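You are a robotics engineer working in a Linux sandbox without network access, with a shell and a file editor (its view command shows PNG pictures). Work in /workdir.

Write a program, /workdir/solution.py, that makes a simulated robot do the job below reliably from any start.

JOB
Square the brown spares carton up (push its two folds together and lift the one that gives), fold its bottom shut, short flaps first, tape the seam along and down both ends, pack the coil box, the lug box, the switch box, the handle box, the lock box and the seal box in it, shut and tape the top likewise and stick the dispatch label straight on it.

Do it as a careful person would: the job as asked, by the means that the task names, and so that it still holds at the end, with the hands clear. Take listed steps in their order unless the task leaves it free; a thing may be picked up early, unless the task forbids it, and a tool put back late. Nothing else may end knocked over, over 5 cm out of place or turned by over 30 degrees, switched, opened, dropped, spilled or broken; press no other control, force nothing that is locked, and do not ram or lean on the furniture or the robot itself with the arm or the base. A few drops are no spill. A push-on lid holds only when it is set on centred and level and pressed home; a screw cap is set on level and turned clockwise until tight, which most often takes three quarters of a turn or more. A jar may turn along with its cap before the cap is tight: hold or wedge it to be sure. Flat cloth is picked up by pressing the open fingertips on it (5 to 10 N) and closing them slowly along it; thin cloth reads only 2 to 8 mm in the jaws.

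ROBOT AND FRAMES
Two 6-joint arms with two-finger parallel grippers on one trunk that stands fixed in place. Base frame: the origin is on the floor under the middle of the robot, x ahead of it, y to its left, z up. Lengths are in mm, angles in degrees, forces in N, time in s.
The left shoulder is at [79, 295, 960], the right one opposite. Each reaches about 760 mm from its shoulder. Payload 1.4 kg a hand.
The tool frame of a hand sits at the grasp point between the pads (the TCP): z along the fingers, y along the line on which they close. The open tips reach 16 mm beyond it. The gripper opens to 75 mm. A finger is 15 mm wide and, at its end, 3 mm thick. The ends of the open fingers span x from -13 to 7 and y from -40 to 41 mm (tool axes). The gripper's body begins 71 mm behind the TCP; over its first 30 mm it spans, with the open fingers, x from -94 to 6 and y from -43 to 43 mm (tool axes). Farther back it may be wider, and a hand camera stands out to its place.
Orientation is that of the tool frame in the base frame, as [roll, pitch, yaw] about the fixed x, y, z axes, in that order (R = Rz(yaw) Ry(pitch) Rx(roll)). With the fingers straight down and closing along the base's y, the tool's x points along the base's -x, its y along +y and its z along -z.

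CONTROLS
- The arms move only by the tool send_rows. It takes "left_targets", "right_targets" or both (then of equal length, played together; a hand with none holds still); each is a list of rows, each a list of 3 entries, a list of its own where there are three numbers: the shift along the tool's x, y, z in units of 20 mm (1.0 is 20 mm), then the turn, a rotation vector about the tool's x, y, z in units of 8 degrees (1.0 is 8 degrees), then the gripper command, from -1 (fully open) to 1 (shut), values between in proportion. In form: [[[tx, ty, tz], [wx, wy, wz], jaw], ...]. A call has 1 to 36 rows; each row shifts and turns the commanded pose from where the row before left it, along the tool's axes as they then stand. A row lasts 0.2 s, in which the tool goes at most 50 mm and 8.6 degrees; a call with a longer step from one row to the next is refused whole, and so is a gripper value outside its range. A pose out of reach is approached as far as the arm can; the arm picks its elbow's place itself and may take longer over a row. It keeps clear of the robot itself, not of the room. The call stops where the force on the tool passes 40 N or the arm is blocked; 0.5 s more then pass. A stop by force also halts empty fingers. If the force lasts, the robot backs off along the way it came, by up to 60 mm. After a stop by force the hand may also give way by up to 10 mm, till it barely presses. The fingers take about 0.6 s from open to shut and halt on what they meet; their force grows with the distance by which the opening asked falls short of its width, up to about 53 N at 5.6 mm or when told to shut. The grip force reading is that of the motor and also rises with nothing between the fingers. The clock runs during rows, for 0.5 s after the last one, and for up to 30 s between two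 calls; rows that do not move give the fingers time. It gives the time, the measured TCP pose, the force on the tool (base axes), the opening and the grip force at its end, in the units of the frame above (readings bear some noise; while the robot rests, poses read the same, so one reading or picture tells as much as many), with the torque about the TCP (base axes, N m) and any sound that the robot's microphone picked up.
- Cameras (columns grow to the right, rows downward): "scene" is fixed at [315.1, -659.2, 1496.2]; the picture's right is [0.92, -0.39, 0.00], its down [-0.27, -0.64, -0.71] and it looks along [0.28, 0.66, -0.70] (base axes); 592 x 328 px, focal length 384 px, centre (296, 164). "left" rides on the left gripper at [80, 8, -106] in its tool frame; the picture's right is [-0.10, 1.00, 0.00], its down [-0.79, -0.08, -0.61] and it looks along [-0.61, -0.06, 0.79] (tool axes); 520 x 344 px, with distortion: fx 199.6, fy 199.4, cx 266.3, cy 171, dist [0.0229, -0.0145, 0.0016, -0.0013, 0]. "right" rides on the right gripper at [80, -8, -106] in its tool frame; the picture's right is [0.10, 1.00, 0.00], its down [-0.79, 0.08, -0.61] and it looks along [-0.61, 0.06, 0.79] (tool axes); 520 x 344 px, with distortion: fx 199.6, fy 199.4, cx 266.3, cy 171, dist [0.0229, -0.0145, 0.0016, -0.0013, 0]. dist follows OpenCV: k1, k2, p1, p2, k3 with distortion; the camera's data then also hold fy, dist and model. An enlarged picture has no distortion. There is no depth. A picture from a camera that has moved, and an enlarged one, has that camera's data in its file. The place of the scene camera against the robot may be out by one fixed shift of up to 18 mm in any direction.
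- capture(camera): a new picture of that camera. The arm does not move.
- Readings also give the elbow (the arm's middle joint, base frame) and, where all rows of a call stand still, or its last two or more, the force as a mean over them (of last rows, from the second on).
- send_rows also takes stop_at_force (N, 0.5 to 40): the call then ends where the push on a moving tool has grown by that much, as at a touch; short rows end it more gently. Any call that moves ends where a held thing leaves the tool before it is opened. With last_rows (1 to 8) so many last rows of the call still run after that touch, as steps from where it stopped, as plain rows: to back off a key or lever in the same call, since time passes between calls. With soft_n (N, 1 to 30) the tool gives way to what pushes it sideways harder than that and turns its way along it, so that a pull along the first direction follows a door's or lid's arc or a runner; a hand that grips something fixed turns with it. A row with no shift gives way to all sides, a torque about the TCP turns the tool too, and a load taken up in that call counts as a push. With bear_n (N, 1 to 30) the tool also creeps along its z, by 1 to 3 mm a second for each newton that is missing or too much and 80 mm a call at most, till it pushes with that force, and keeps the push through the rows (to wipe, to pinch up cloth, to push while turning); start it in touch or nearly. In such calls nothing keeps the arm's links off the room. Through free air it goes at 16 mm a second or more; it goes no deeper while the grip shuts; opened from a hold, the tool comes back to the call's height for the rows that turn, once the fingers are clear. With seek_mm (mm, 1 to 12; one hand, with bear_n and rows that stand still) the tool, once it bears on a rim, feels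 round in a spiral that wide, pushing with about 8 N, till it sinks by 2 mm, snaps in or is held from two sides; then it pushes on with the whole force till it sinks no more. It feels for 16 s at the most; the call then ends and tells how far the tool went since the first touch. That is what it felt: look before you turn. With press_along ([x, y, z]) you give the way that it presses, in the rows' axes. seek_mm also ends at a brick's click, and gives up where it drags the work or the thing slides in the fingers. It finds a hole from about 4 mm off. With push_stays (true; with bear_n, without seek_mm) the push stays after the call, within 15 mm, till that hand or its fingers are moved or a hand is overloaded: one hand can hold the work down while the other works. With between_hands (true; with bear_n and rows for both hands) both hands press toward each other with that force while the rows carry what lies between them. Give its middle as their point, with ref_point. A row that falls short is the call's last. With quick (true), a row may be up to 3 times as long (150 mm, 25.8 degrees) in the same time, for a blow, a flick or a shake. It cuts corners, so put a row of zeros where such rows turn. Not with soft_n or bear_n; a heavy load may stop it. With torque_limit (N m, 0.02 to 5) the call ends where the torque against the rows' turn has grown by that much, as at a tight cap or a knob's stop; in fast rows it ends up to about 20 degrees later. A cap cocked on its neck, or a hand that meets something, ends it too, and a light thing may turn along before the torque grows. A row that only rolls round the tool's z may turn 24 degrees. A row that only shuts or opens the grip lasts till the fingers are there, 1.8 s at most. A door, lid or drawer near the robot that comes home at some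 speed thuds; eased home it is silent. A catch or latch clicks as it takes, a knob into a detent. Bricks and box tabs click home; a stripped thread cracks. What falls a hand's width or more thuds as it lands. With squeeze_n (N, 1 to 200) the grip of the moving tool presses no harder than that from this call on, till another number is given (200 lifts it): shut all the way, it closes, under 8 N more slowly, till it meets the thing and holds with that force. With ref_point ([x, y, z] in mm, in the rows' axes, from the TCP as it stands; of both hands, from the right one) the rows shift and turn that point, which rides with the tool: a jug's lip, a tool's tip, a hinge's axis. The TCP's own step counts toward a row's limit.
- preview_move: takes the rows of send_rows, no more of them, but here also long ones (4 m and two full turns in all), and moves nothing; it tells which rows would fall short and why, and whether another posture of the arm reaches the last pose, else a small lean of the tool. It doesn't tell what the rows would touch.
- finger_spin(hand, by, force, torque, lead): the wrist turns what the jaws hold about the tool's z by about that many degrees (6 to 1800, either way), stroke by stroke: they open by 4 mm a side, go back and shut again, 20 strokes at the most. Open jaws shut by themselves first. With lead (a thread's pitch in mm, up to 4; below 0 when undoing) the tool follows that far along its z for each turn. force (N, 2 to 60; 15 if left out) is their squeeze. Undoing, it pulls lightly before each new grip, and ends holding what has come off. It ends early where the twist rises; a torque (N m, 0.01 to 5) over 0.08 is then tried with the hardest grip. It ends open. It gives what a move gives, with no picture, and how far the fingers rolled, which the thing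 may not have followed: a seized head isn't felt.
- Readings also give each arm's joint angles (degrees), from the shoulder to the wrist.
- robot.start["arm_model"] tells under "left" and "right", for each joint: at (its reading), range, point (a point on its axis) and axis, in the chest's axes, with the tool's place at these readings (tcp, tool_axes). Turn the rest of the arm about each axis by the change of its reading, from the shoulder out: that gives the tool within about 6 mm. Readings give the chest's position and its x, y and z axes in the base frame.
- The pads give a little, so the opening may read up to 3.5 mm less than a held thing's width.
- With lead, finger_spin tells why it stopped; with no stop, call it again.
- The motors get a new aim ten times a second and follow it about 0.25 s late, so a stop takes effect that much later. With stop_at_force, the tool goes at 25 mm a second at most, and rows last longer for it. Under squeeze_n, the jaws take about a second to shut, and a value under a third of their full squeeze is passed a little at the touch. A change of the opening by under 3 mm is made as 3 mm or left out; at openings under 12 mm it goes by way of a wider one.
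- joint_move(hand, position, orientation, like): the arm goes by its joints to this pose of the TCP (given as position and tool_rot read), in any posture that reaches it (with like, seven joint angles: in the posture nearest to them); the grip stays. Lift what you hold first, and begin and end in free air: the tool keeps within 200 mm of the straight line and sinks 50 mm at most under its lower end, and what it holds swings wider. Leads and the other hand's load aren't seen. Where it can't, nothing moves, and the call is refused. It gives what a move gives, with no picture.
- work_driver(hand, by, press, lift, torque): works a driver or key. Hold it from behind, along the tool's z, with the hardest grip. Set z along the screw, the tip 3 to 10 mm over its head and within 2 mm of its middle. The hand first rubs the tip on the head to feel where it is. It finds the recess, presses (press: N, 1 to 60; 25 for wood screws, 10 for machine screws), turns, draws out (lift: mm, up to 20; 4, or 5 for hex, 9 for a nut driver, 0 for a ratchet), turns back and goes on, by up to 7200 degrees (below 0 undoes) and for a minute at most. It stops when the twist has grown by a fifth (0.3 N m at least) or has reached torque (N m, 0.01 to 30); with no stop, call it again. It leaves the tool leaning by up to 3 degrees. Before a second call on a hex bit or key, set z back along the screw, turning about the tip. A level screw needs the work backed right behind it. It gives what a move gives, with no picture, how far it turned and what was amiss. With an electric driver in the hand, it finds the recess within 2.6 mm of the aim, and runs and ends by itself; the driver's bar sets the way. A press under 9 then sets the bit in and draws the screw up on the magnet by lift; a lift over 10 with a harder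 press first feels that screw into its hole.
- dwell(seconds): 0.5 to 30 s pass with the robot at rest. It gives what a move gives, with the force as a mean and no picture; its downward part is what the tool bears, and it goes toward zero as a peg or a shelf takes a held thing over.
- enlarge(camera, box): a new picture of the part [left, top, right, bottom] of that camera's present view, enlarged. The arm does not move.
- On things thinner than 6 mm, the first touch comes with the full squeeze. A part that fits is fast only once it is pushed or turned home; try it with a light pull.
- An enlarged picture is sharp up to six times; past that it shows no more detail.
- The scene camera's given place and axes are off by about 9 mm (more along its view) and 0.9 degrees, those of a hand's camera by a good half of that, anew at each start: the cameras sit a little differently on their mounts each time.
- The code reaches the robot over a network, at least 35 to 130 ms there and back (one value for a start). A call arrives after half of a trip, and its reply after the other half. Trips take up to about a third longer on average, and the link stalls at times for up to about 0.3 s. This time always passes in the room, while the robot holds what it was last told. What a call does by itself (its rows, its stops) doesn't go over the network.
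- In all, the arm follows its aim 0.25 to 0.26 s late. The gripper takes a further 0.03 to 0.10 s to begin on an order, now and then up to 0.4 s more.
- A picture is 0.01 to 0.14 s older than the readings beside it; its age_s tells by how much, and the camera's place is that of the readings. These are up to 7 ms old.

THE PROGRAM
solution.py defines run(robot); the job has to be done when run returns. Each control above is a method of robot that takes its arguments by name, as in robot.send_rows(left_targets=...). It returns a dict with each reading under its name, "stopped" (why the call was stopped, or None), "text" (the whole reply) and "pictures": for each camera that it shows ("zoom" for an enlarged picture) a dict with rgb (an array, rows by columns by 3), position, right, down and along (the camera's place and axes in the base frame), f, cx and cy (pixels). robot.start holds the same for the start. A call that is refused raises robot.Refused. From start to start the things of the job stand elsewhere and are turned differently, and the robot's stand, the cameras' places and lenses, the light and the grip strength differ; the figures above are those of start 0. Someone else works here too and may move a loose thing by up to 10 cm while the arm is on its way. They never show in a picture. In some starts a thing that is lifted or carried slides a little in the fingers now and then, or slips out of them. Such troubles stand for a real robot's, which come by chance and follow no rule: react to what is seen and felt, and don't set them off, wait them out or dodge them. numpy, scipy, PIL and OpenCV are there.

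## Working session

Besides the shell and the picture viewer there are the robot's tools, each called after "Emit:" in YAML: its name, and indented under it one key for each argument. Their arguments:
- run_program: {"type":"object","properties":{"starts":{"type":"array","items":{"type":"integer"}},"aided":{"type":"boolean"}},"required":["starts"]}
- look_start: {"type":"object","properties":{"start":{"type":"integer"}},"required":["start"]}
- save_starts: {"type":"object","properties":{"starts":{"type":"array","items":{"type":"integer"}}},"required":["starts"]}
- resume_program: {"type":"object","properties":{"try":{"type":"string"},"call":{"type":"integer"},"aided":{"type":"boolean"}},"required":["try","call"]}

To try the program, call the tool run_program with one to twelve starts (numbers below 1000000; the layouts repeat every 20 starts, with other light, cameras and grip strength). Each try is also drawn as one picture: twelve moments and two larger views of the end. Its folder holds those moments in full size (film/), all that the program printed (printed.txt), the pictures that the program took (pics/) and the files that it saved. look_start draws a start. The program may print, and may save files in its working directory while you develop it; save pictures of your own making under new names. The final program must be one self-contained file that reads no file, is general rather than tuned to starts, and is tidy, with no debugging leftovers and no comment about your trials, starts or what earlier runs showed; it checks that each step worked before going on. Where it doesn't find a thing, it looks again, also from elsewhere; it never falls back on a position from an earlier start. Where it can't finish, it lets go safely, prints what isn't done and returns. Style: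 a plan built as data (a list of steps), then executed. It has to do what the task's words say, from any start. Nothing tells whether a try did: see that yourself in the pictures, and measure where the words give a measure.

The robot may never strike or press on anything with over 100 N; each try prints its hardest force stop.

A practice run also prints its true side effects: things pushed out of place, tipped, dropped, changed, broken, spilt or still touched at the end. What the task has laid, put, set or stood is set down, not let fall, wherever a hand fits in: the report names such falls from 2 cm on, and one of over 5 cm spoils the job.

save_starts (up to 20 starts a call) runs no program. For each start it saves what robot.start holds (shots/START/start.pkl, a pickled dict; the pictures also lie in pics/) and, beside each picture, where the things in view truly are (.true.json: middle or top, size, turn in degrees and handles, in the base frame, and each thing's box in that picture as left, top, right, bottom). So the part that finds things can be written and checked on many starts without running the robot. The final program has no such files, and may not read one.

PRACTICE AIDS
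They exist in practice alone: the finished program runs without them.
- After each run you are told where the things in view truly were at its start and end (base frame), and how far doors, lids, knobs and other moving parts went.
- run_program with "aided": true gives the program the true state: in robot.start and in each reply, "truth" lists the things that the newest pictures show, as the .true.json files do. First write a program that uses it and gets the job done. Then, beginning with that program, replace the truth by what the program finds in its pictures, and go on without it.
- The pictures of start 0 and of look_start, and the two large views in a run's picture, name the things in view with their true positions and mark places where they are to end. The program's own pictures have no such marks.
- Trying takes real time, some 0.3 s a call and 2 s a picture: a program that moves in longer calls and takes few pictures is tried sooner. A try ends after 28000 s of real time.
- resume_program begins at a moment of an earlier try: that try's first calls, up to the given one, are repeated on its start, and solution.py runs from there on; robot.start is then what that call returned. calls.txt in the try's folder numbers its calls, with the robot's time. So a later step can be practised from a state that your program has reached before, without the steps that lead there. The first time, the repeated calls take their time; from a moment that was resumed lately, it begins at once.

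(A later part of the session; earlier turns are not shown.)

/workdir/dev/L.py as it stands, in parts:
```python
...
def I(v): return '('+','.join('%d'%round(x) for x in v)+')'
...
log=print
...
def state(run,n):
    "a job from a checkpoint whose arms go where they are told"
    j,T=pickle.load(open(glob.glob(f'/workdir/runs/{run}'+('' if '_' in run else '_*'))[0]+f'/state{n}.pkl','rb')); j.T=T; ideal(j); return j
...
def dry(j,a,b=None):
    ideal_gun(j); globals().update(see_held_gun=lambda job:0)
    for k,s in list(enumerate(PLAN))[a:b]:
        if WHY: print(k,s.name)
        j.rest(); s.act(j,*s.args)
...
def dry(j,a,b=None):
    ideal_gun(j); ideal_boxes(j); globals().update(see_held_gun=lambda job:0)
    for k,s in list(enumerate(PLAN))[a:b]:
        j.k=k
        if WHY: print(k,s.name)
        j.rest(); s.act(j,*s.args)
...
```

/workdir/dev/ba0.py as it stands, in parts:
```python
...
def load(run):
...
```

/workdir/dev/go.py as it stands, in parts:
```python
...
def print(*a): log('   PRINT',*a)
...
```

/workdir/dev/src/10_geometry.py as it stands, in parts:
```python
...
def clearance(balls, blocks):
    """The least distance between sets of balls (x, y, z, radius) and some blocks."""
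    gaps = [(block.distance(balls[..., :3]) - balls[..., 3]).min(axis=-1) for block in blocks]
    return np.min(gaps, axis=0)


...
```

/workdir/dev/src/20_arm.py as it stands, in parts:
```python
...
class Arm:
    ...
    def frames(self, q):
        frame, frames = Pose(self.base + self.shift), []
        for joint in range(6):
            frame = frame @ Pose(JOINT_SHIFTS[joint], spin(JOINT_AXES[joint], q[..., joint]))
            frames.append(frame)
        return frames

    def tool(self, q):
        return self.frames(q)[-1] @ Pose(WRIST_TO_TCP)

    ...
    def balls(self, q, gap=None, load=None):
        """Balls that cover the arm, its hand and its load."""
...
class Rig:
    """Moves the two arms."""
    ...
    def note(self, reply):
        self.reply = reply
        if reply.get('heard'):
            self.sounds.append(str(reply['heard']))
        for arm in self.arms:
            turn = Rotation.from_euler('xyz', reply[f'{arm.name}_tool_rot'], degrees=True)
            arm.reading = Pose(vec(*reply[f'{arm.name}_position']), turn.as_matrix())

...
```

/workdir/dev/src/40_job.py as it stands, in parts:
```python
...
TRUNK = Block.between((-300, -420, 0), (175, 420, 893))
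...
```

Emit:
run_program:
  starts: [1,2,3,4]
  aided: true

```text
start 1: the program ran to its end; ended at 725 s after 394 calls; force stops 0; side effects: spares gun is still touched; picture: runs/069_start1/film.png
truly, at the start (base frame, mm): brown spares carton middle [473.0, -253.0, 742.0], turned -69.0 degrees; coil box middle [376.0, 134.0, 759.0], turned -79.0 degrees; brown spares carton inside top [432.0, -269.0, 818.0], turned -69.0 degrees; lug box middle [480.0, -70.0, 757.0], turned 107.0 degrees; switch box middle [493.0, 8.0, 755.0], turned 84.0 degrees; handle box middle [289.0, 201.0, 754.0], turned 7.0 degrees; lock box middle [527.0, 136.0, 753.0], turned -146.0 degrees; seal box middle [388.0, -55.0, 752.0], turned -110.0 degrees; dispatch label middle [644.0, -12.0, 815.0], turned -64.0 degrees; brown spares carton left bottom flap middle [381.0, -251.0, 748.0], turned to 0.0 degrees (shut 90.0, open 0.0); brown spares carton front bottom flap middle [391.0, -286.0, 742.0], turned to 0.0 degrees (shut 90.0, open 0.0); brown spares carton left wall middle [460.0, -221.0, 748.0], turned to 2.0 degrees (shut 90.0, open 0.0); brown spares carton back bottom flap middle [445.0, -425.0, 751.0], turned to 0.0 degrees (shut 90.0, open 0.0); brown spares carton left top flap middle [540.0, -190.0, 748.0], turned to 0.0 degrees (shut 90.0, open 0.0); brown spares carton front top flap middle [556.0, -221.0, 742.0], turned to 0.0 degrees (shut 90.0, open 0.0); brown spares carton back wall middle [528.0, -393.0, 751.0], turned to 178.0 degrees (shut 90.0, open 0.0)
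truly, at the end (base frame, mm): brown spares carton middle [337.0, -222.0, 866.0], turned -41.0 degrees; coil box middle [376.0, 134.0, 759.0], turned -79.0 degrees; brown spares carton inside top [387.0, -165.0, 911.0], turned -41.0 degrees; lug box middle [475.0, 219.0, 757.0], turned -1.0 degrees; switch box middle [328.0, 299.0, 755.0], turned 140.0 degrees; handle box middle [289.0, 201.0, 754.0], turned 7.0 degrees; lock box middle [527.0, 136.0, 753.0], turned -146.0 degrees; seal box middle [374.0, 222.0, 752.0], turned -180.0 degrees; dispatch label middle [644.0, -12.0, 815.0], turned -64.0 degrees; blue tape gun middle [362.0, -535.0, 975.0], turned -16.0 degrees; brown spares carton front bottom flap middle [362.0, -194.0, 917.0], turned to 90.5 degrees (shut 90.0, open 0.0); brown spares carton left wall middle [304.0, -91.0, 866.0], turned to 89.3 degrees (shut 90.0, open 0.0); brown spares carton left bottom flap middle [332.0, -117.0, 911.0], turned to 93.3 degrees (shut 90.0, open 0.0); brown spares carton front top flap middle [336.0, -223.0, 778.0], turned to -0.5 degrees (shut 90.0, open 0.0); brown spares carton back bottom flap middle [414.0, -137.0, 917.0], turned to 90.5 degrees (shut 90.0, open 0.0); brown spares carton back wall middle [439.0, -108.0, 866.0], turned to 90.7 degrees (shut 90.0, open 0.0)
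truly, parts that move: brown spares carton left bottom flap turns from 90 (shut) to 0 (open) degrees: 0 at the start, 0 to 153.7 on the way, 93.3 at the end; brown spares carton front bottom flap turns from 90 (shut) to 0 (open) degrees: 0 at the start, -0.3 to 90.5 on the way, 90.5 at the end; brown spares carton left wall turns from 90 (shut) to 0 (open) degrees: 2 at the start, 2 to 102.3 on the way, 89.3 at the end; brown spares carton back bottom flap turns from 90 (shut) to 0 (open) degrees: 0 at the start, -0.9 to 90.6 on the way, 90.5 at the end; brown spares carton left top flap turns from 90 (shut) to 0 (open) degrees: 0 at the start, 0 to 0 on the way, 0 at the end; brown spares carton front top flap turns from 90 (shut) to 0 (open) degrees: 0 at the start, -2.2 to 1.5 on the way, -0.5 at the end; brown spares carton back wall turns from 90 (shut) to 0 (open) degrees: 178 at the start, 45 to 178 on the way, 90.7 at the end; brown spares carton back top flap turns from 90 (shut) to 0 (open) degrees: 0 at the start, 0 to 5.3 on the way, 2.5 at the end
FAILED 12 tape the left half of the bottom

start 2: the program ran to its end; ended at 535 s after 281 calls; force stops 0; side effects: spares front bottom is still touched; picture: runs/069_start2/film.png
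truly, at the start (base frame, mm): brown spares carton middle [533.0, -142.0, 742.0], turned -89.0 degrees; coil box middle [425.0, 47.0, 759.0], turned -75.0 degrees; brown spares carton inside top [488.0, -142.0, 818.0], turned -89.0 degrees; lug box middle [541.0, 16.0, 757.0], turned 76.0 degrees; switch box middle [563.0, 116.0, 755.0], turned -78.0 degrees; handle box middle [483.0, 281.0, 754.0], turned -143.0 degrees; lock box middle [474.0, 166.0, 753.0], turned 32.0 degrees; seal box middle [580.0, 278.0, 752.0], turned -9.0 degrees; dispatch label middle [691.0, 117.0, 815.0], turned -68.0 degrees; brown spares carton left bottom flap middle [447.0, -108.0, 748.0], turned to 0.0 degrees (shut 90.0, open 0.0); brown spares carton front bottom flap middle [444.0, -143.0, 742.0], turned to 0.0 degrees (shut 90.0, open 0.0); brown spares carton back bottom flap middle [446.0, -293.0, 751.0], turned to 0.0 degrees (shut 90.0, open 0.0); brown spares carton left wall middle [532.0, -107.0, 748.0], turned to 2.0 degrees (shut 90.0, open 0.0); brown spares carton right bottom flap middle [450.0, -328.0, 744.0], turned to -0.0 degrees (shut 90.0, open 0.0); brown spares carton back wall middle [535.0, -292.0, 751.0], turned to 178.0 degrees (shut 90.0, open 0.0); brown spares carton right wall middle [535.0, -327.0, 744.0], turned to 2.0 degrees (shut 90.0, open 0.0)
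truly, at the end (base frame, mm): brown spares carton middle [274.0, -256.0, 843.0], turned -25.0 degrees; coil box middle [394.0, 248.0, 759.0], turned 0.0 degrees; brown spares carton inside top [283.0, -186.0, 896.0], turned -25.0 degrees; lug box middle [540.0, 199.0, 757.0], turned 0.0 degrees; switch box middle [563.0, 116.0, 755.0], turned -78.0 degrees; handle box middle [483.0, 281.0, 754.0], turned -143.0 degrees; lock box middle [474.0, 166.0, 753.0], turned 32.0 degrees; seal box middle [580.0, 278.0, 752.0], turned -9.0 degrees; dispatch label middle [691.0, 117.0, 815.0], turned -68.0 degrees; brown spares carton front bottom flap middle [240.0, -250.0, 924.0], turned to 10.2 degrees (shut 90.0, open 0.0); brown spares carton right bottom flap middle [341.0, -215.0, 934.0], turned to 75.7 degrees (shut 90.0, open 0.0); brown spares carton back bottom flap middle [290.0, -120.0, 947.0], turned to 8.2 degrees (shut 90.0, open 0.0); brown spares carton left bottom flap middle [220.0, -157.0, 871.0], turned to 88.2 degrees (shut 90.0, open 0.0); brown spares carton right wall middle [395.0, -229.0, 897.0], turned to 90.1 degrees (shut 90.0, open 0.0); brown spares carton back wall middle [328.0, -115.0, 867.0], turned to 89.9 degrees (shut 90.0, open 0.0); brown spares carton left wall middle [207.0, -142.0, 813.0], turned to 90.1 degrees (shut 90.0, open 0.0)
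truly, parts that move: brown spares carton left bottom flap turns from 90 (shut) to 0 (open) degrees: 0 at the start, 0 to 160.8 on the way, 88.2 at the end; brown spares carton front bottom flap turns from 90 (shut) to 0 (open) degrees: 0 at the start, -1.5 to 22.5 on the way, 10.2 at the end; brown spares carton back bottom flap turns from 90 (shut) to 0 (open) degrees: 0 at the start, 0 to 28.6 on the way, 8.2 at the end; brown spares carton left wall turns from 90 (shut) to 0 (open) degrees: 2 at the start, 2 to 101.8 on the way, 90.1 at the end; brown spares carton right bottom flap turns from 90 (shut) to 0 (open) degrees: -0 at the start, -0 to 138.9 on the way, 75.7 at the end; brown spares carton back wall turns from 90 (shut) to 0 (open) degrees: 178 at the start, 45 to 178 on the way, 89.9 at the end; brown spares carton right wall turns from 90 (shut) to 0 (open) degrees: 2 at the start, 2 to 135 on the way, 90.1 at the end; brown spares carton left top flap turns from 90 (shut) to 0 (open) degrees: 0 at the start, -0.3 to 0 on the way, -0.2 at the end
FAILED 9 fold the long bottom flaps

start 3: the program ran to its end; ended at 669 s after 348 calls; force stops 0; side effects: spares gun is still touched; picture: runs/069_start3/film.png
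truly, at the start (base frame, mm): coil box middle [543.0, 224.0, 759.0], turned 28.0 degrees; brown spares carton inside top [459.0, -61.0, 818.0], turned -91.0 degrees; lug box middle [555.0, 121.0, 757.0], turned -178.0 degrees; switch box middle [622.0, 124.0, 755.0], turned 11.0 degrees; handle box middle [501.0, 379.0, 754.0], turned 161.0 degrees; lock box middle [386.0, 300.0, 753.0], turned 24.0 degrees; seal box middle [449.0, 172.0, 752.0], turned 78.0 degrees; dispatch label middle [644.0, 253.0, 815.0], turned -85.0 degrees; brown spares carton left bottom flap middle [419.0, -25.0, 748.0], turned to 0.0 degrees (shut 90.0, open 0.0); brown spares carton front bottom flap middle [415.0, -61.0, 742.0], turned to 0.0 degrees (shut 90.0, open 0.0); brown spares carton back bottom flap middle [413.0, -210.0, 751.0], turned to 0.0 degrees (shut 90.0, open 0.0); brown spares carton left wall middle [504.0, -26.0, 748.0], turned to 2.0 degrees (shut 90.0, open 0.0); brown spares carton back wall middle [502.0, -211.0, 751.0], turned to 178.0 degrees (shut 90.0, open 0.0); label feeder middle [670.0, 256.0, 777.0], turned -85.0 degrees; brown spares carton left top flap middle [589.0, -27.0, 748.0], turned to 0.0 degrees (shut 90.0, open 0.0); brown spares carton front top flap middle [593.0, -62.0, 742.0], turned to 0.0 degrees (shut 90.0, open 0.0)
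truly, at the end (base frame, mm): brown spares carton middle [356.0, -188.0, 866.0], turned -40.0 degrees; coil box middle [543.0, 224.0, 759.0], turned 28.0 degrees; brown spares carton inside top [405.0, -129.0, 911.0], turned -40.0 degrees; lug box middle [555.0, 121.0, 757.0], turned -178.0 degrees; switch box middle [622.0, 124.0, 755.0], turned 11.0 degrees; handle box middle [501.0, 379.0, 754.0], turned 161.0 degrees; lock box middle [386.0, 300.0, 753.0], turned 24.0 degrees; seal box middle [449.0, 172.0, 752.0], turned 78.0 degrees; dispatch label middle [644.0, 253.0, 815.0], turned -85.0 degrees; blue tape gun middle [372.0, -536.0, 964.0], turned -30.0 degrees; brown spares carton left bottom flap middle [349.0, -83.0, 911.0], turned to 93.8 degrees (shut 90.0, open 0.0); brown spares carton left wall middle [321.0, -58.0, 866.0], turned to 88.4 degrees (shut 90.0, open 0.0); brown spares carton right bottom flap middle [464.0, -176.0, 912.0], turned to 91.5 degrees (shut 90.0, open 0.0); brown spares carton right wall middle [492.0, -201.0, 866.0], turned to 88.4 degrees (shut 90.0, open 0.0); brown spares carton back bottom flap middle [433.0, -101.0, 917.0], turned to 90.4 degrees (shut 90.0, open 0.0); brown spares carton front bottom flap middle [380.0, -158.0, 917.0], turned to 90.5 degrees (shut 90.0, open 0.0)
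truly, parts that move: brown spares carton left bottom flap turns from 90 (shut) to 0 (open) degrees: 0 at the start, 0 to 159 on the way, 93.8 at the end; brown spares carton front bottom flap turns from 90 (shut) to 0 (open) degrees: 0 at the start, -5 to 90.5 on the way, 90.5 at the end; brown spares carton back bottom flap turns from 90 (shut) to 0 (open) degrees: 0 at the start, -6.1 to 90.4 on the way, 90.4 at the end; brown spares carton left wall turns from 90 (shut) to 0 (open) degrees: 2 at the start, 2 to 100.5 on the way, 88.4 at the end; brown spares carton back wall turns from 90 (shut) to 0 (open) degrees: 178 at the start, 45 to 178 on the way, 91.6 at the end; brown spares carton left top flap turns from 90 (shut) to 0 (open) degrees: 0 at the start, 0 to 0 on the way, 0 at the end; brown spares carton front top flap turns from 90 (shut) to 0 (open) degrees: 0 at the start, -3.1 to 2.4 on the way, -0.3 at the end; brown spares carton back top flap turns from 90 (shut) to 0 (open) degrees: 0 at the start, -0.2 to 1.1 on the way, -0.2 at the end
FAILED 13 tape the right end of the bottom

start 4: the program ran to its end; ended at 722 s after 402 calls; force stops 0; side effects: spares gun is still touched; picture: runs/069_start4/film.png
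truly, at the start (base frame, mm): brown spares carton middle [432.0, -178.0, 742.0], turned -59.0 degrees; coil box middle [429.0, 105.0, 759.0], turned 74.0 degrees; brown spares carton inside top [394.0, -201.0, 818.0], turned -59.0 degrees; lug box middle [565.0, 81.0, 757.0], turned 92.0 degrees; switch box middle [570.0, 300.0, 755.0], turned -180.0 degrees; handle box middle [360.0, -18.0, 754.0], turned -90.0 degrees; lock box middle [365.0, 205.0, 753.0], turned -146.0 degrees; seal box middle [337.0, 109.0, 752.0], turned -66.0 degrees; dispatch label middle [654.0, 66.0, 815.0], turned -95.0 degrees; brown spares carton left bottom flap middle [341.0, -191.0, 748.0], turned to 0.0 degrees (shut 90.0, open 0.0); brown spares carton front bottom flap middle [356.0, -223.0, 742.0], turned to 0.0 degrees (shut 90.0, open 0.0); brown spares carton left wall middle [414.0, -148.0, 748.0], turned to 2.0 degrees (shut 90.0, open 0.0); brown spares carton left top flap middle [487.0, -104.0, 748.0], turned to 0.0 degrees (shut 90.0, open 0.0); brown spares carton front top flap middle [508.0, -132.0, 742.0], turned to 0.0 degrees (shut 90.0, open 0.0); brown spares carton back bottom flap middle [433.0, -352.0, 751.0], turned to 0.0 degrees (shut 90.0, open 0.0); brown spares carton back wall middle [509.0, -306.0, 751.0], turned to 178.0 degrees (shut 90.0, open 0.0)
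truly, at the end (base frame, mm): brown spares carton middle [357.0, -195.0, 866.0], turned -35.0 degrees; coil box middle [446.0, 296.0, 759.0], turned -179.0 degrees; brown spares carton inside top [401.0, -132.0, 911.0], turned -35.0 degrees; lug box middle [543.0, 146.0, 757.0], turned 0.0 degrees; switch box middle [570.0, 300.0, 755.0], turned -180.0 degrees; handle box middle [344.0, 320.0, 754.0], turned -39.0 degrees; lock box middle [365.0, 205.0, 753.0], turned -146.0 degrees; seal box middle [469.0, 197.0, 752.0], turned 0.0 degrees; dispatch label middle [654.0, 66.0, 815.0], turned -95.0 degrees; blue tape gun middle [380.0, -508.0, 967.0], turned 60.0 degrees; brown spares carton right bottom flap middle [465.0, -176.0, 913.0], turned to 90.0 degrees (shut 90.0, open 0.0); brown spares carton front bottom flap middle [379.0, -164.0, 917.0], turned to 90.3 degrees (shut 90.0, open 0.0); brown spares carton left bottom flap middle [343.0, -93.0, 913.0], turned to 90.3 degrees (shut 90.0, open 0.0); brown spares carton right wall middle [495.0, -199.0, 866.0], turned to 87.4 degrees (shut 90.0, open 0.0); brown spares carton left wall middle [312.0, -70.0, 866.0], turned to 87.4 degrees (shut 90.0, open 0.0); brown spares carton back bottom flap middle [429.0, -105.0, 917.0], turned to 90.3 degrees (shut 90.0, open 0.0)
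truly, parts that move: brown spares carton left bottom flap turns from 90 (shut) to 0 (open) degrees: 0 at the start, 0 to 149.2 on the way, 90.3 at the end; brown spares carton front bottom flap turns from 90 (shut) to 0 (open) degrees: 0 at the start, -3 to 90.3 on the way, 90.3 at the end; brown spares carton left wall turns from 90 (shut) to 0 (open) degrees: 2 at the start, 2 to 103.2 on the way, 87.4 at the end; brown spares carton left top flap turns from 90 (shut) to 0 (open) degrees: 0 at the start, 0 to 0 on the way, 0 at the end; brown spares carton front top flap turns from 90 (shut) to 0 (open) degrees: 0 at the start, 0 to 0.7 on the way, 0.2 at the end; brown spares carton back bottom flap turns from 90 (shut) to 0 (open) degrees: 0 at the start, -2.9 to 90.3 on the way, 90.3 at the end; brown spares carton back wall turns from 90 (shut) to 0 (open) degrees: 178 at the start, 45 to 178 on the way, 92.6 at the end; brown spares carton back top flap turns from 90 (shut) to 0 (open) degrees: 0 at the start, 0 to 1.4 on the way, 1.4 at the end
FAILED 14 tape the left end of the bottom
```

```bash
cd /workdir/dev; W=170 ./sm; grep -h -E "tint|^== 1[0-9]" ../runs/069_start[134]/log.txt | cut -c1-170
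```

```text
# 069_start1
== 12 tape the left half of the bottom  #292
   seen (390,-169,-41) corner 91  (90,90,90,90) | true fb=90 ft=1 lb=93 lw=89 rb=92 c(335,-224,866) -41 90
   NOT OK
== 12 tape the left half of the bottom AGAIN 1 #318
   seen (390,-169,-41) corner 91  (90,90,90,90) | true fb=90 ft=1 lb=93 lw=89 rb=92 c(335,-224,866) -41 90
   NOT OK
== 12 tape the left half of the bottom AGAIN 2 #342
   seen (390,-168,-41) corner 91  (90,90,90,90) | true fb=90 ft=1 lb=93 lw=89 rb=92 c(335,-224,866) -41 90
   NOT OK
== 12 tape the left half of the bottom AGAIN 3 #368
   seen (392,-167,-41) corner 91  (90,90,90,90) | true fb=90 lb=93 lw=89 rb=93 c(337,-222,866) -41 90
   NOT OK
FAILED
# 069_start2
== 2 slide the flat carton into reach  #86
   seen (400,-228,-90) corner 2 lying (0,0,0,0) | true fb=-1 lb=1 lw=2 c(406,-150,742) -90 0
   NOT OK
== 2 slide the flat carton into reach AGAIN 1 #100
== 7 fold the short bottom flaps  #172
   EXC act Trouble('a place is out of reach of the left hand') #182 ['fold_short', 'fold', 'track', 'move', '<genexpr>', 'command_for']
== 9 fold the long bottom flaps  #208
   seen (418,-101,-24) corner 89  (1,70,16,119) | true bb=14 ft=-1 lb=89 lw=91 rb=74 c(391,-170,866) -24 90
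   NOT OK
== 9 fold the long bottom flaps AGAIN 1 #227
   seen (389,-155,-23) corner 89  (3,70,15,119) | true bb=14 fb=1 ft=1 lb=88 lw=91 rb=73 c(364,-224,866) -23 90
   NOT OK
== 9 fold the long bottom flaps AGAIN 2 #246
   seen (302,-196,-12) corner 89  (-28,70,130,119) | true bb=14 fb=1 ft=1 lb=88 lw=92 rb=73 c(278,-276,843) -24 80
   NOT OK
== 9 fold the long bottom flaps AGAIN 3 #263
   seen (296,-186,-6) corner 89  (22,70,24,119) | true bb=8 fb=10 lb=88 lw=90 rb=75 c(274,-256,843) -25 81
   NOT OK
FAILED
# 069_start3
== 13 tape the right end of the bottom  #263
   seen (401,-129,-40) corner 91  (90,90,90,90) | true bb=90 fb=90 lb=93 lw=88 rb=91 c(356,-188,866) -40 90
   NOT OK
== 13 tape the right end of the bottom AGAIN 1 #284
   seen (401,-129,-40) corner 91  (90,90,90,90) | true bb=90 fb=90 lb=93 lw=88 rb=91 c(356,-188,866) -40 90
   NOT OK
== 13 tape the right end of the bottom AGAIN 2 #305
   seen (401,-129,-40) corner 91  (90,90,90,90) | true bb=90 fb=90 lb=93 lw=88 rb=91 c(356,-188,866) -40 90
   NOT OK
== 13 tape the right end of the bottom AGAIN 3 #326
   seen (401,-130,-40) corner 91  (90,90,90,90) | true bb=90 fb=90 lb=93 lw=88 rb=91 c(356,-188,866) -40 90
   NOT OK
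FAILED
# 069_start4
== 2 slide the flat carton into reach  #125
   seen (414,-238,-84) corner 2 lying (0,0,0,0) | true lw=2 c(416,-159,742) -84 0
   NOT OK
== 2 slide the flat carton into reach AGAIN 1 #139
== 14 tape the left end of the bottom  #378
  !! 379 678.1 {'right hand out of reach, approached as far as the arm can': "row 25 (row 25: the arm would meet the robot's body; short by 23.0 mm and 5.0 degrees)"}
   EXC act Trouble('right hand out of reach, approached as far as the arm can') #379 ['tape', 'begin', 'swing', 'swing', 'send']
   seen (394,-140,-35) corner 88  (90,90,90,90) | true bb=90 fb=90 lb=90 lw=87 rb=90 c(357,-195,866) -35 90
   NOT OK
== 14 tape the left end of the bottom AGAIN 1 #384
  !! 385 690.6 {'right hand out of reach, approached as far as the arm can': "row 25 (row 25: the arm would meet the robot's body; short by 25.0 mm and 5.0 degrees)"}
   EXC act Trouble('right hand out of reach, approached as far as the arm can') #385 ['tape', 'begin', 'swing', 'swing', 'send']
   seen (394,-140,-35) corner 88  (90,90,90,90) | true bb=90 fb=90 lb=90 lw=87 rb=90 c(357,-195,866) -35 90
   NOT OK
== 14 tape the left end of the bottom AGAIN 2 #390
  !! 391 703.1 {'right hand out of reach, approached as far as the arm can': "row 25 (row 25: the arm would meet the robot's body; short by 22.0 mm and 4.0 degrees)"}
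   EXC act Trouble('right hand out of reach, approached as far as the arm can') #391 ['tape', 'begin', 'swing', 'swing', 'send']
   seen (394,-140,-35) corner 88  (90,90,90,90) | true bb=90 fb=90 lb=90 lw=87 rb=90 c(357,-195,866) -35 90
   NOT OK
== 14 tape the left end of the bottom AGAIN 3 #396
  !! 397 715.6 {'right hand out of reach, approached as far as the arm can': "row 25 (row 25: the arm would meet the robot's body; short by 23.0 mm and 5.0 degrees)"}
   EXC act Trouble('right hand out of reach, approached as far as the arm can') #397 ['tape', 'begin', 'swing', 'swing', 'send']
   seen (394,-140,-35) corner 88  (90,90,90,90) | true bb=90 fb=90 lb=90 lw=87 rb=90 c(357,-195,866) -35 90
   NOT OK
FAILED
== 10 fetch the tape gun  #232
== 11 tape the right half of the bottom  #266
   tint (71,69,70,72,66,70,70,70,70,69,71) (20,19,17,18,16,14,13,12,12,10,12)
== 12 tape the left half of the bottom  #292
   tint (0,0,0,0,0,0,0,0,0,0,0) (10,10,8,7,8,7,7,7,7,5,8)
== 12 tape the left half of the bottom AGAIN 1 #318
   tint (0,0,0,0,0,0,0,0,0,0,0) (10,9,9,7,6,7,7,5,5,6,7)
== 12 tape the left half of the bottom AGAIN 2 #342
   tint (0,0,0,0,0,0,0,0,0,0,0) (9,9,8,7,8,6,8,7,5,6,9)
== 12 tape the left half of the bottom AGAIN 3 #368
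   tint (0,0,0,0,0,0,0,0,0,0,0) (11,9,8,7,7,7,7,9,8,6,8)
== 10 fetch the tape gun  #170
== 11 tape the right half of the bottom  #210
   tint (47,48,48,51,52,53,54,55,55,59,61) (71,72,72,71,71,70,71,70,72,71,72)
== 12 tape the left half of the bottom  #237
   tint (63,63,66,64,66,65,66,62,62,63,60) (70,70,69,66,64,64,61,57,52,47,42)
== 13 tape the right end of the bottom  #263
   tint
== 13 tape the right end of the bottom AGAIN 1 #284
   tint
== 13 tape the right end of the bottom AGAIN 2 #305
   tint
== 13 tape the right end of the bottom AGAIN 3 #326
   tint
== 10 fetch the tape gun  #265
== 11 tape the right half of the bottom  #301
   tint (48,47,43,44,42,39,37,38,37,35,35) (73,70,70,70,71,71,70,69,70,70,69)
== 12 tape the left half of the bottom  #328
   tint (35,33,34,33,32,33,36,38,0,0,0) (64,63,63,66,61,58,56,53,49,43,33)
== 13 tape the right end of the bottom  #355
   tint (83,90,95,92,92,93,91,90,92,92,96)
== 14 tape the left end of the bottom  #378
   tint (-1,-1,4,-2,-1,2,-1,-3,1,-1,-1)
== 14 tape the left end of the bottom AGAIN 1 #384
   tint (-1,2,-2,-4,-3,-2,-4,-3,0,0,0)
== 14 tape the left end of the bottom AGAIN 2 #390
   tint (-2,-3,1,-3,-2,-1,0,0,-1,-1,0)
== 14 tape the left end of the bottom AGAIN 3 #396
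   tint (1,-3,1,-1,0,1,-2,0,-2,0,-1)
```

```bash
cd /workdir/dev; for s in 1 2 3 4; do grep -A3 -E "^== (7|9) fold the [a-z]* bottom flaps  " ../runs/069_start$s/log.txt | grep -v -E "CHECK|--|^==" | cut -c1-200; done; cat > t_.py <<'E'
from L import *
j=state('069_start4',378)
for n,k,r,T in pickle.load(open('/workdir/runs/069_start4/log.pkl','rb')):
    if n in(379,):
        j.rig.note(r); a=j.right; print(n,k,r['right_position'],a.motor,a.frames(a.motor)[4].p); B=a.balls(a.motor); print(clearance(B,[TRUNK]))
j=state('069_start4',378); _r=Rig.route
def route(s,a,g,b):
    P=_r(s,a,g,b)
    if a.name=='right':
        for q in P[::5]: print(I(q),I(a.tool(q).p),I(a.frames(q)[4].p),I(a.tool(q)(a.mount.p)),int(clearance(a.balls(q),[TRUNK])))
        sys.exit()
    return P
Rig.route=route; dry(j,14,15)
E
python3 t_.py
```

```text
    wait #188 l(406,-62,883) e(-4,12,-9) F(-1,-1,0) g0 r(397,-227,886) e(-4,-8,-4) F(0,2,2) g0 lb=153 lw=92 rb=144 c(322,-143,866) -93 90
   seen (404,-146,-92) corner 93  (0,78,0,98) | true lb=93 lw=92 rb=87 c(322,-143,866) -93 90
    wait #225 l(397,-139,938) e(-22,-17,13) F(-3,0,11) g0 r(366,-193,927) e(7,-1,7) F(1,0,10) g0 bb=90 fb=90 ft=-2 lb=93 lw=89 rb=92 c(338,-221,866) -41 90
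   seen (389,-165,-42) corner 93  (54,78,54,98) | true bb=53 fb=53 lb=93 lw=89 rb=87 c(336,-223,866) -41 90
   EXC act Trouble('a place is out of reach of the left hand') #182 ['fold_short', 'fold', 'track', 'move', '<genexpr>', 'command_for']
   PRINT Trouble: a place is out of reach of the left hand
   seen (451,-96,-97) corner 89  (0,70,0,119) | true lb=104 lw=87 rb=73 c(377,-84,866) -96 90
    wait #221 l(503,-83,955) e(75,41,40) F(6,9,12) g0 r(388,-165,931) e(-44,-39,-22) F(-7,-11,13) g0 bb=28 ft=-5 lb=89 lw=92 rb=79 c(402,-166,866) -45 90
   seen (418,-101,-24) corner 89  (1,70,16,119) | true bb=14 ft=-1 lb=89 lw=91 rb=74 c(391,-170,866) -24 90
   NOT OK
    wait #126 l(408,-56,883) e(-5,14,-11) F(-1,-2,0) g0 r(419,-221,884) e(-8,-9,-13) F(0,2,2) g0 lb=156 lw=87 rb=143 c(348,-146,866) -86 90
   seen (422,-142,-86) corner 86  (0,80,0,96) | true bb=-1 fb=-1 ft=2 lb=94 lw=87 rb=88 c(348,-146,866) -86 90
    wait #163 l(420,-103,933) e(-22,-11,-1) F(-2,0,8) g0 r(375,-149,927) e(7,0,6) F(1,0,10) g0 bb=90 fb=90 ft=-3 lb=93 lw=88 rb=90 c(360,-183,866) -40 90
   seen (406,-128,-40) corner 86  (53,80,54,96) | true bb=53 fb=53 lb=93 lw=88 rb=88 c(357,-186,866) -40 90
    wait #221 l(396,-63,884) e(-5,14,-10) F(-2,0,1) g0 r(397,-225,885) e(-8,-5,-7) F(-1,2,1) g0 lb=149 lw=87 rb=145 c(334,-137,866) -89 90
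   seen (402,-144,-89) corner 89  (0,90,0,98) | true bb=-1 fb=-1 lb=90 lw=87 rb=88 c(334,-137,866) -89 90
    wait #258 l(414,-105,933) e(-16,1,3) F(-2,0,10) g0 r(371,-164,928) e(7,-2,6) F(0,-1,10) g0 bb=90 fb=90 lb=90 lw=87 rb=90 c(356,-196,866) -35 90
   seen (394,-136,-36) corner 89  (55,90,54,98) | true bb=53 fb=53 lb=90 lw=87 rb=89 c(358,-194,866) -35 90
379 send_rows [63.2, 0.8, 1160.9] [ 96.  -24.5  97.2  53.9  -2.  -40.9] [  38.8 -113.3 1285.5]
31.294593289563522
14 tape the left end of the bottom
   way l (0, 25, 35) cost0.17 margin(37,47,47,47,47,47) q3 =99 table=217 own(85,48,48,48,48,48) sep=284
   way r  cost0.00 margin(33,30,30,23,23,27) q3 =99 table=249 own(154,135,135,111,111,132) sep=161
(-35,-20,138,-12,0,0) (379,-523,1036) (258,-439,1124) (274,-457,992) 31
(-35,-21,129,2,0,0) (374,-519,1059) (259,-439,1159) (265,-451,1025) 31
(-35,-22,121,17,0,0) (361,-510,1083) (253,-435,1194) (250,-441,1060) 31
(-35,-23,112,32,0,0) (341,-496,1107) (242,-427,1229) (229,-426,1095) 31
(-26,-24,108,39,0,-3) (353,-445,1119) (250,-392,1246) (230,-396,1113) 31
(-11,-24,106,42,0,-8) (375,-367,1123) (264,-339,1252) (243,-358,1120) 31
(4,-24,105,44,0,-13) (376,-287,1128) (263,-285,1257) (248,-319,1128) 31
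(19,-24,103,46,0,-18) (358,-211,1132) (249,-234,1263) (246,-280,1137) 31
(34,-24,102,49,0,-23) (323,-142,1137) (222,-189,1268) (237,-242,1146) 31
(49,-24,100,52,0,-28) (273,-86,1142) (185,-154,1274) (221,-207,1155) 31
(64,-25,99,54,0,-32) (211,-44,1147) (142,-131,1279) (198,-175,1165) 31
(78,-25,97,56,0,-37) (142,-20,1153) (95,-120,1284) (169,-147,1175) 31
(93,-25,96,59,0,-42) (71,-13,1158) (48,-122,1289) (134,-126,1186) 31
(99,-24,100,51,-6,-44) (56,11,1148) (26,-104,1272) (121,-100,1177) 31
(99,-21,109,36,-16,-44) (79,45,1127) (21,-75,1236) (125,-77,1150) 31
(99,-19,117,22,-27,-44) (102,63,1104) (18,-54,1198) (127,-65,1120) 31
(99,-17,126,7,-37,-44) (124,68,1081) (16,-41,1159) (127,-65,1087) 31
(99,-15,134,-8,-47,-44) (144,57,1057) (15,-38,1120) (126,-74,1053) 31
```

```bash
cd /workdir/dev; cat src/30_camera.py
```

```text
# ----------------------------------------------------------------------------------------------------- cameras

TABLE_COLOUR = vec(1.225, 1, 0.818)
# Ranges of hue and saturation after the white balance, and of brightness as a share of the table's.
COLOURS = {'table': ((12, 31), (0.24, 0.42), (0.3, 1.6)), 'carton': ((31, 44), (0.37, 0.66), (0.25, 9)),
           'red': ((-15, 14), (0.42, 1), (0.3, 9)), 'orange': ((17, 36), (0.56, 1), (0.3, 9)),
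           'yellow': ((42, 66), (0.42, 1), (0.4, 9)), 'green': ((110, 165), (0.25, 1), (0.25, 9)),
           'blue': ((200, 235), (0.3, 1), (0.35, 9)), 'purple': ((258, 310), (0.22, 1), (0.3, 9)),
           'tape': ((17, 35), (0.46, 1), (0.3, 9)), 'shade': ((25, 46), (0.3, 0.66), (0.1, 1.25)),
           'pale': ((-45, 315), (0, 0.22), (0.95, 9)), 'dark': ((-45, 315), (0, 0.24), (0, 0.8))}


def camera_pose(picture):
    """A picture's camera as the robot gives it: x to the right, y downward, z along the view."""
    left, _, right = np.linalg.svd(np.column_stack([picture['right'], picture['down'], picture['along']]))
    return Pose(vec(*picture['position']), left @ right)


class View:
    """An undistorted picture with the true pose of its camera and the postures of the arms at that moment."""

    def __init__(self, picture, arm, motors):
        self.arm, self.motors = arm, motors
        self.told = self.pose = camera_pose(picture)
        self.focal = vec(picture['f'], picture.get('fy', picture['f']))
        self.centre = vec(picture['cx'], picture['cy']) - 0.5
        self.rgb = np.ascontiguousarray(picture['rgb'], np.uint8)
        self.shape = self.rgb.shape[:2]
        if picture.get('dist') is not None:
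            lens = np.array([[self.focal[0], 0, self.centre[0]], [0, self.focal[1], self.centre[1]], [0, 0, 1]])
            maps = cv2.initUndistortRectifyMap(lens, vec(*picture['dist']), None, lens, self.shape[::-1], cv2.CV_32F)
            self.rgb = cv2.remap(self.rgb, *maps, cv2.INTER_CUBIC, borderMode=cv2.BORDER_REPLICATE)
        self.gaps = {each: each.gap for each in motors}
        self.free = self.hsv = None

    def project(self, points):
        local = self.pose.local(points)
        return local[..., :2] / np.maximum(local[..., 2:], 5) * self.focal + self.centre

    def rays(self, pixels):
        """Unit directions through pixels, in the camera's axes."""
        flat = (pixels - self.centre) / self.focal
        return unit(np.concatenate([flat, np.ones_like(flat[..., :1])], axis=-1))

    def at_height(self, pixels, z):
        rays = self.rays(pixels) @ self.pose.R.T
        return self.pose.p + rays * (z - self.pose.p[2]) / np.minimum(rays[..., 2:], -1e-3)

    def sample(self, image, points):
        """The values of an image at the places where a two-dimensional array of points shows; 0 outside it."""
        pixels = np.clip(self.project(points), -9, 9999).astype(np.float32)
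        return cv2.remap(image.astype(np.float32), pixels, None, cv2.INTER_LINEAR)

    def mask_arms(self):
        """Work out which pixels no arm can be hiding."""
        hidden = np.zeros(self.shape, np.uint8)
        turns = np.arange(0, 360, 30)[:, None]
        for arm, motor in self.motors.items():
            q = arm.true_joints(motor)
            finger_backs = arm.balls(q, self.gaps[arm] + 28, Load())[FINGER_ENDS:-LINKS - len(HAND_BALLS)]
            for *centre, radius in (*arm.balls(q, self.gaps[arm]), *finger_backs):
                radius += 4 if arm is self.arm else 12
                if self.pose.local(vec(*centre))[2] > radius:
                    sight = unit(centre - self.pose.p)
                    across = unit(np.cross(sight, self.pose.R[:, 0]))
                    rim = centre + radius * (cos(turns) * across + sin(turns) * np.cross(sight, across))
                    cv2.fillConvexPoly(hidden, self.project(rim).round().astype(np.int32), 1)
        self.free = hidden == 0

    def table_pixels(self):
        """The colours of pixels that show the bare table."""
        points = np.stack(grid(np.arange(300, 800, 8), np.arange(-800, 500, 8), [TABLE]), axis=-1)[None]
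        colours = self.sample(self.rgb, points)[self.sample(self.free, points) > 0.99] + 1
        return colours[norm(np.log(colours / colours[:, 1:2] / TABLE_COLOUR)) < 0.13]

    def balance(self, gains):
        """Take the camera's colour cast and exposure out of the picture."""
        table = self.table_pixels()
        level = np.median(table[:, 0]) if len(table) > 60 else 0.9 * np.median(self.rgb.max(axis=2)[self.free])
        self.hsv = cv2.cvtColor(cv2.GaussianBlur(np.float32(self.rgb * gains / level), (0, 0), 0.6), cv2.COLOR_RGB2HSV)
        self.hsv[..., 0] = (self.hsv[..., 0] + 45) % 360 - 45

    def mask(self, colours):
        """1 where a pixel has one of the named colours and no arm hides it."""
        masks = [cv2.inRange(self.hsv, *np.float32(COLOURS[colour]).T.copy()) for colour in colours.split()]
        return np.float32(np.any(masks, axis=0) & self.free)


class Cameras:
    """Takes pictures and keeps what is known about the cameras."""

    def __init__(self, rig):
        self.rig = rig
        self.scene_error = Pose()
        self.gains = {}
        pictures = rig.robot.start['pictures']
        self.lenses = {arm: View(pictures[arm.name if arm else 'scene'], arm, {}) for arm in (None, *rig.arms)}
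        for arm in rig.arms:
            arm.mount = arm.reading.inverse() @ self.lenses[arm].told

    def pose(self, arm):
        return arm.pose @ arm.mount if arm else self.lenses[None].told @ self.scene_error

    def take(self, arm=None, box=None):
        """A picture from a hand's camera or else from the scene's, enlarged if a box is given."""
        camera, robot = arm.name if arm else 'scene', self.rig.robot
        if box is None:
            picture = robot.capture(camera=camera)['pictures'][camera]
        else:
            picture = robot.enlarge(camera=camera, box=[float(edge) for edge in box])['pictures']['zoom']
        view = View(picture, arm, {each: each.motor for each in self.rig.arms})
        view.pose = self.pose(arm)
        view.mask_arms()
        view.balance(self.gains.get(arm, 1))
        return view

    def close_up(self, arm, block):
        """A picture enlarged around a block; None if that camera does not face it."""
        lens = self.lenses[arm]
        lens.pose, size = self.pose(arm), vec(*lens.shape[::-1])
        if (abs(lens.project(block.pose.p) / size - 0.5) > 0.52).any():
            return None
        pixels = np.clip(lens.project(block.corners()), 0, size)
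        half = size / 2 * np.clip((np.ptp(pixels, axis=0) / size).max(), 0.2, 1)
        if half[0] > 0.45 * size[0]:
            return self.take(arm)
        middle = np.clip((pixels.min(axis=0) + pixels.max(axis=0)) / 2, half, size - half)
        return self.take(arm, (*middle - half, *middle + half))

    def find_casts(self, views):
        """Set each camera's white balance by the table's colour."""
        for arm in {view.arm for view in views}:
            table = np.concatenate([view.table_pixels() for view in views if view.arm is arm])
            if len(table) < 200:
                raise Trouble('the table is not in view')
            self.gains[arm] = TABLE_COLOUR / np.median(table / table[:, 1:2], axis=0)
        for view in views:
            view.balance(self.gains[view.arm])
```

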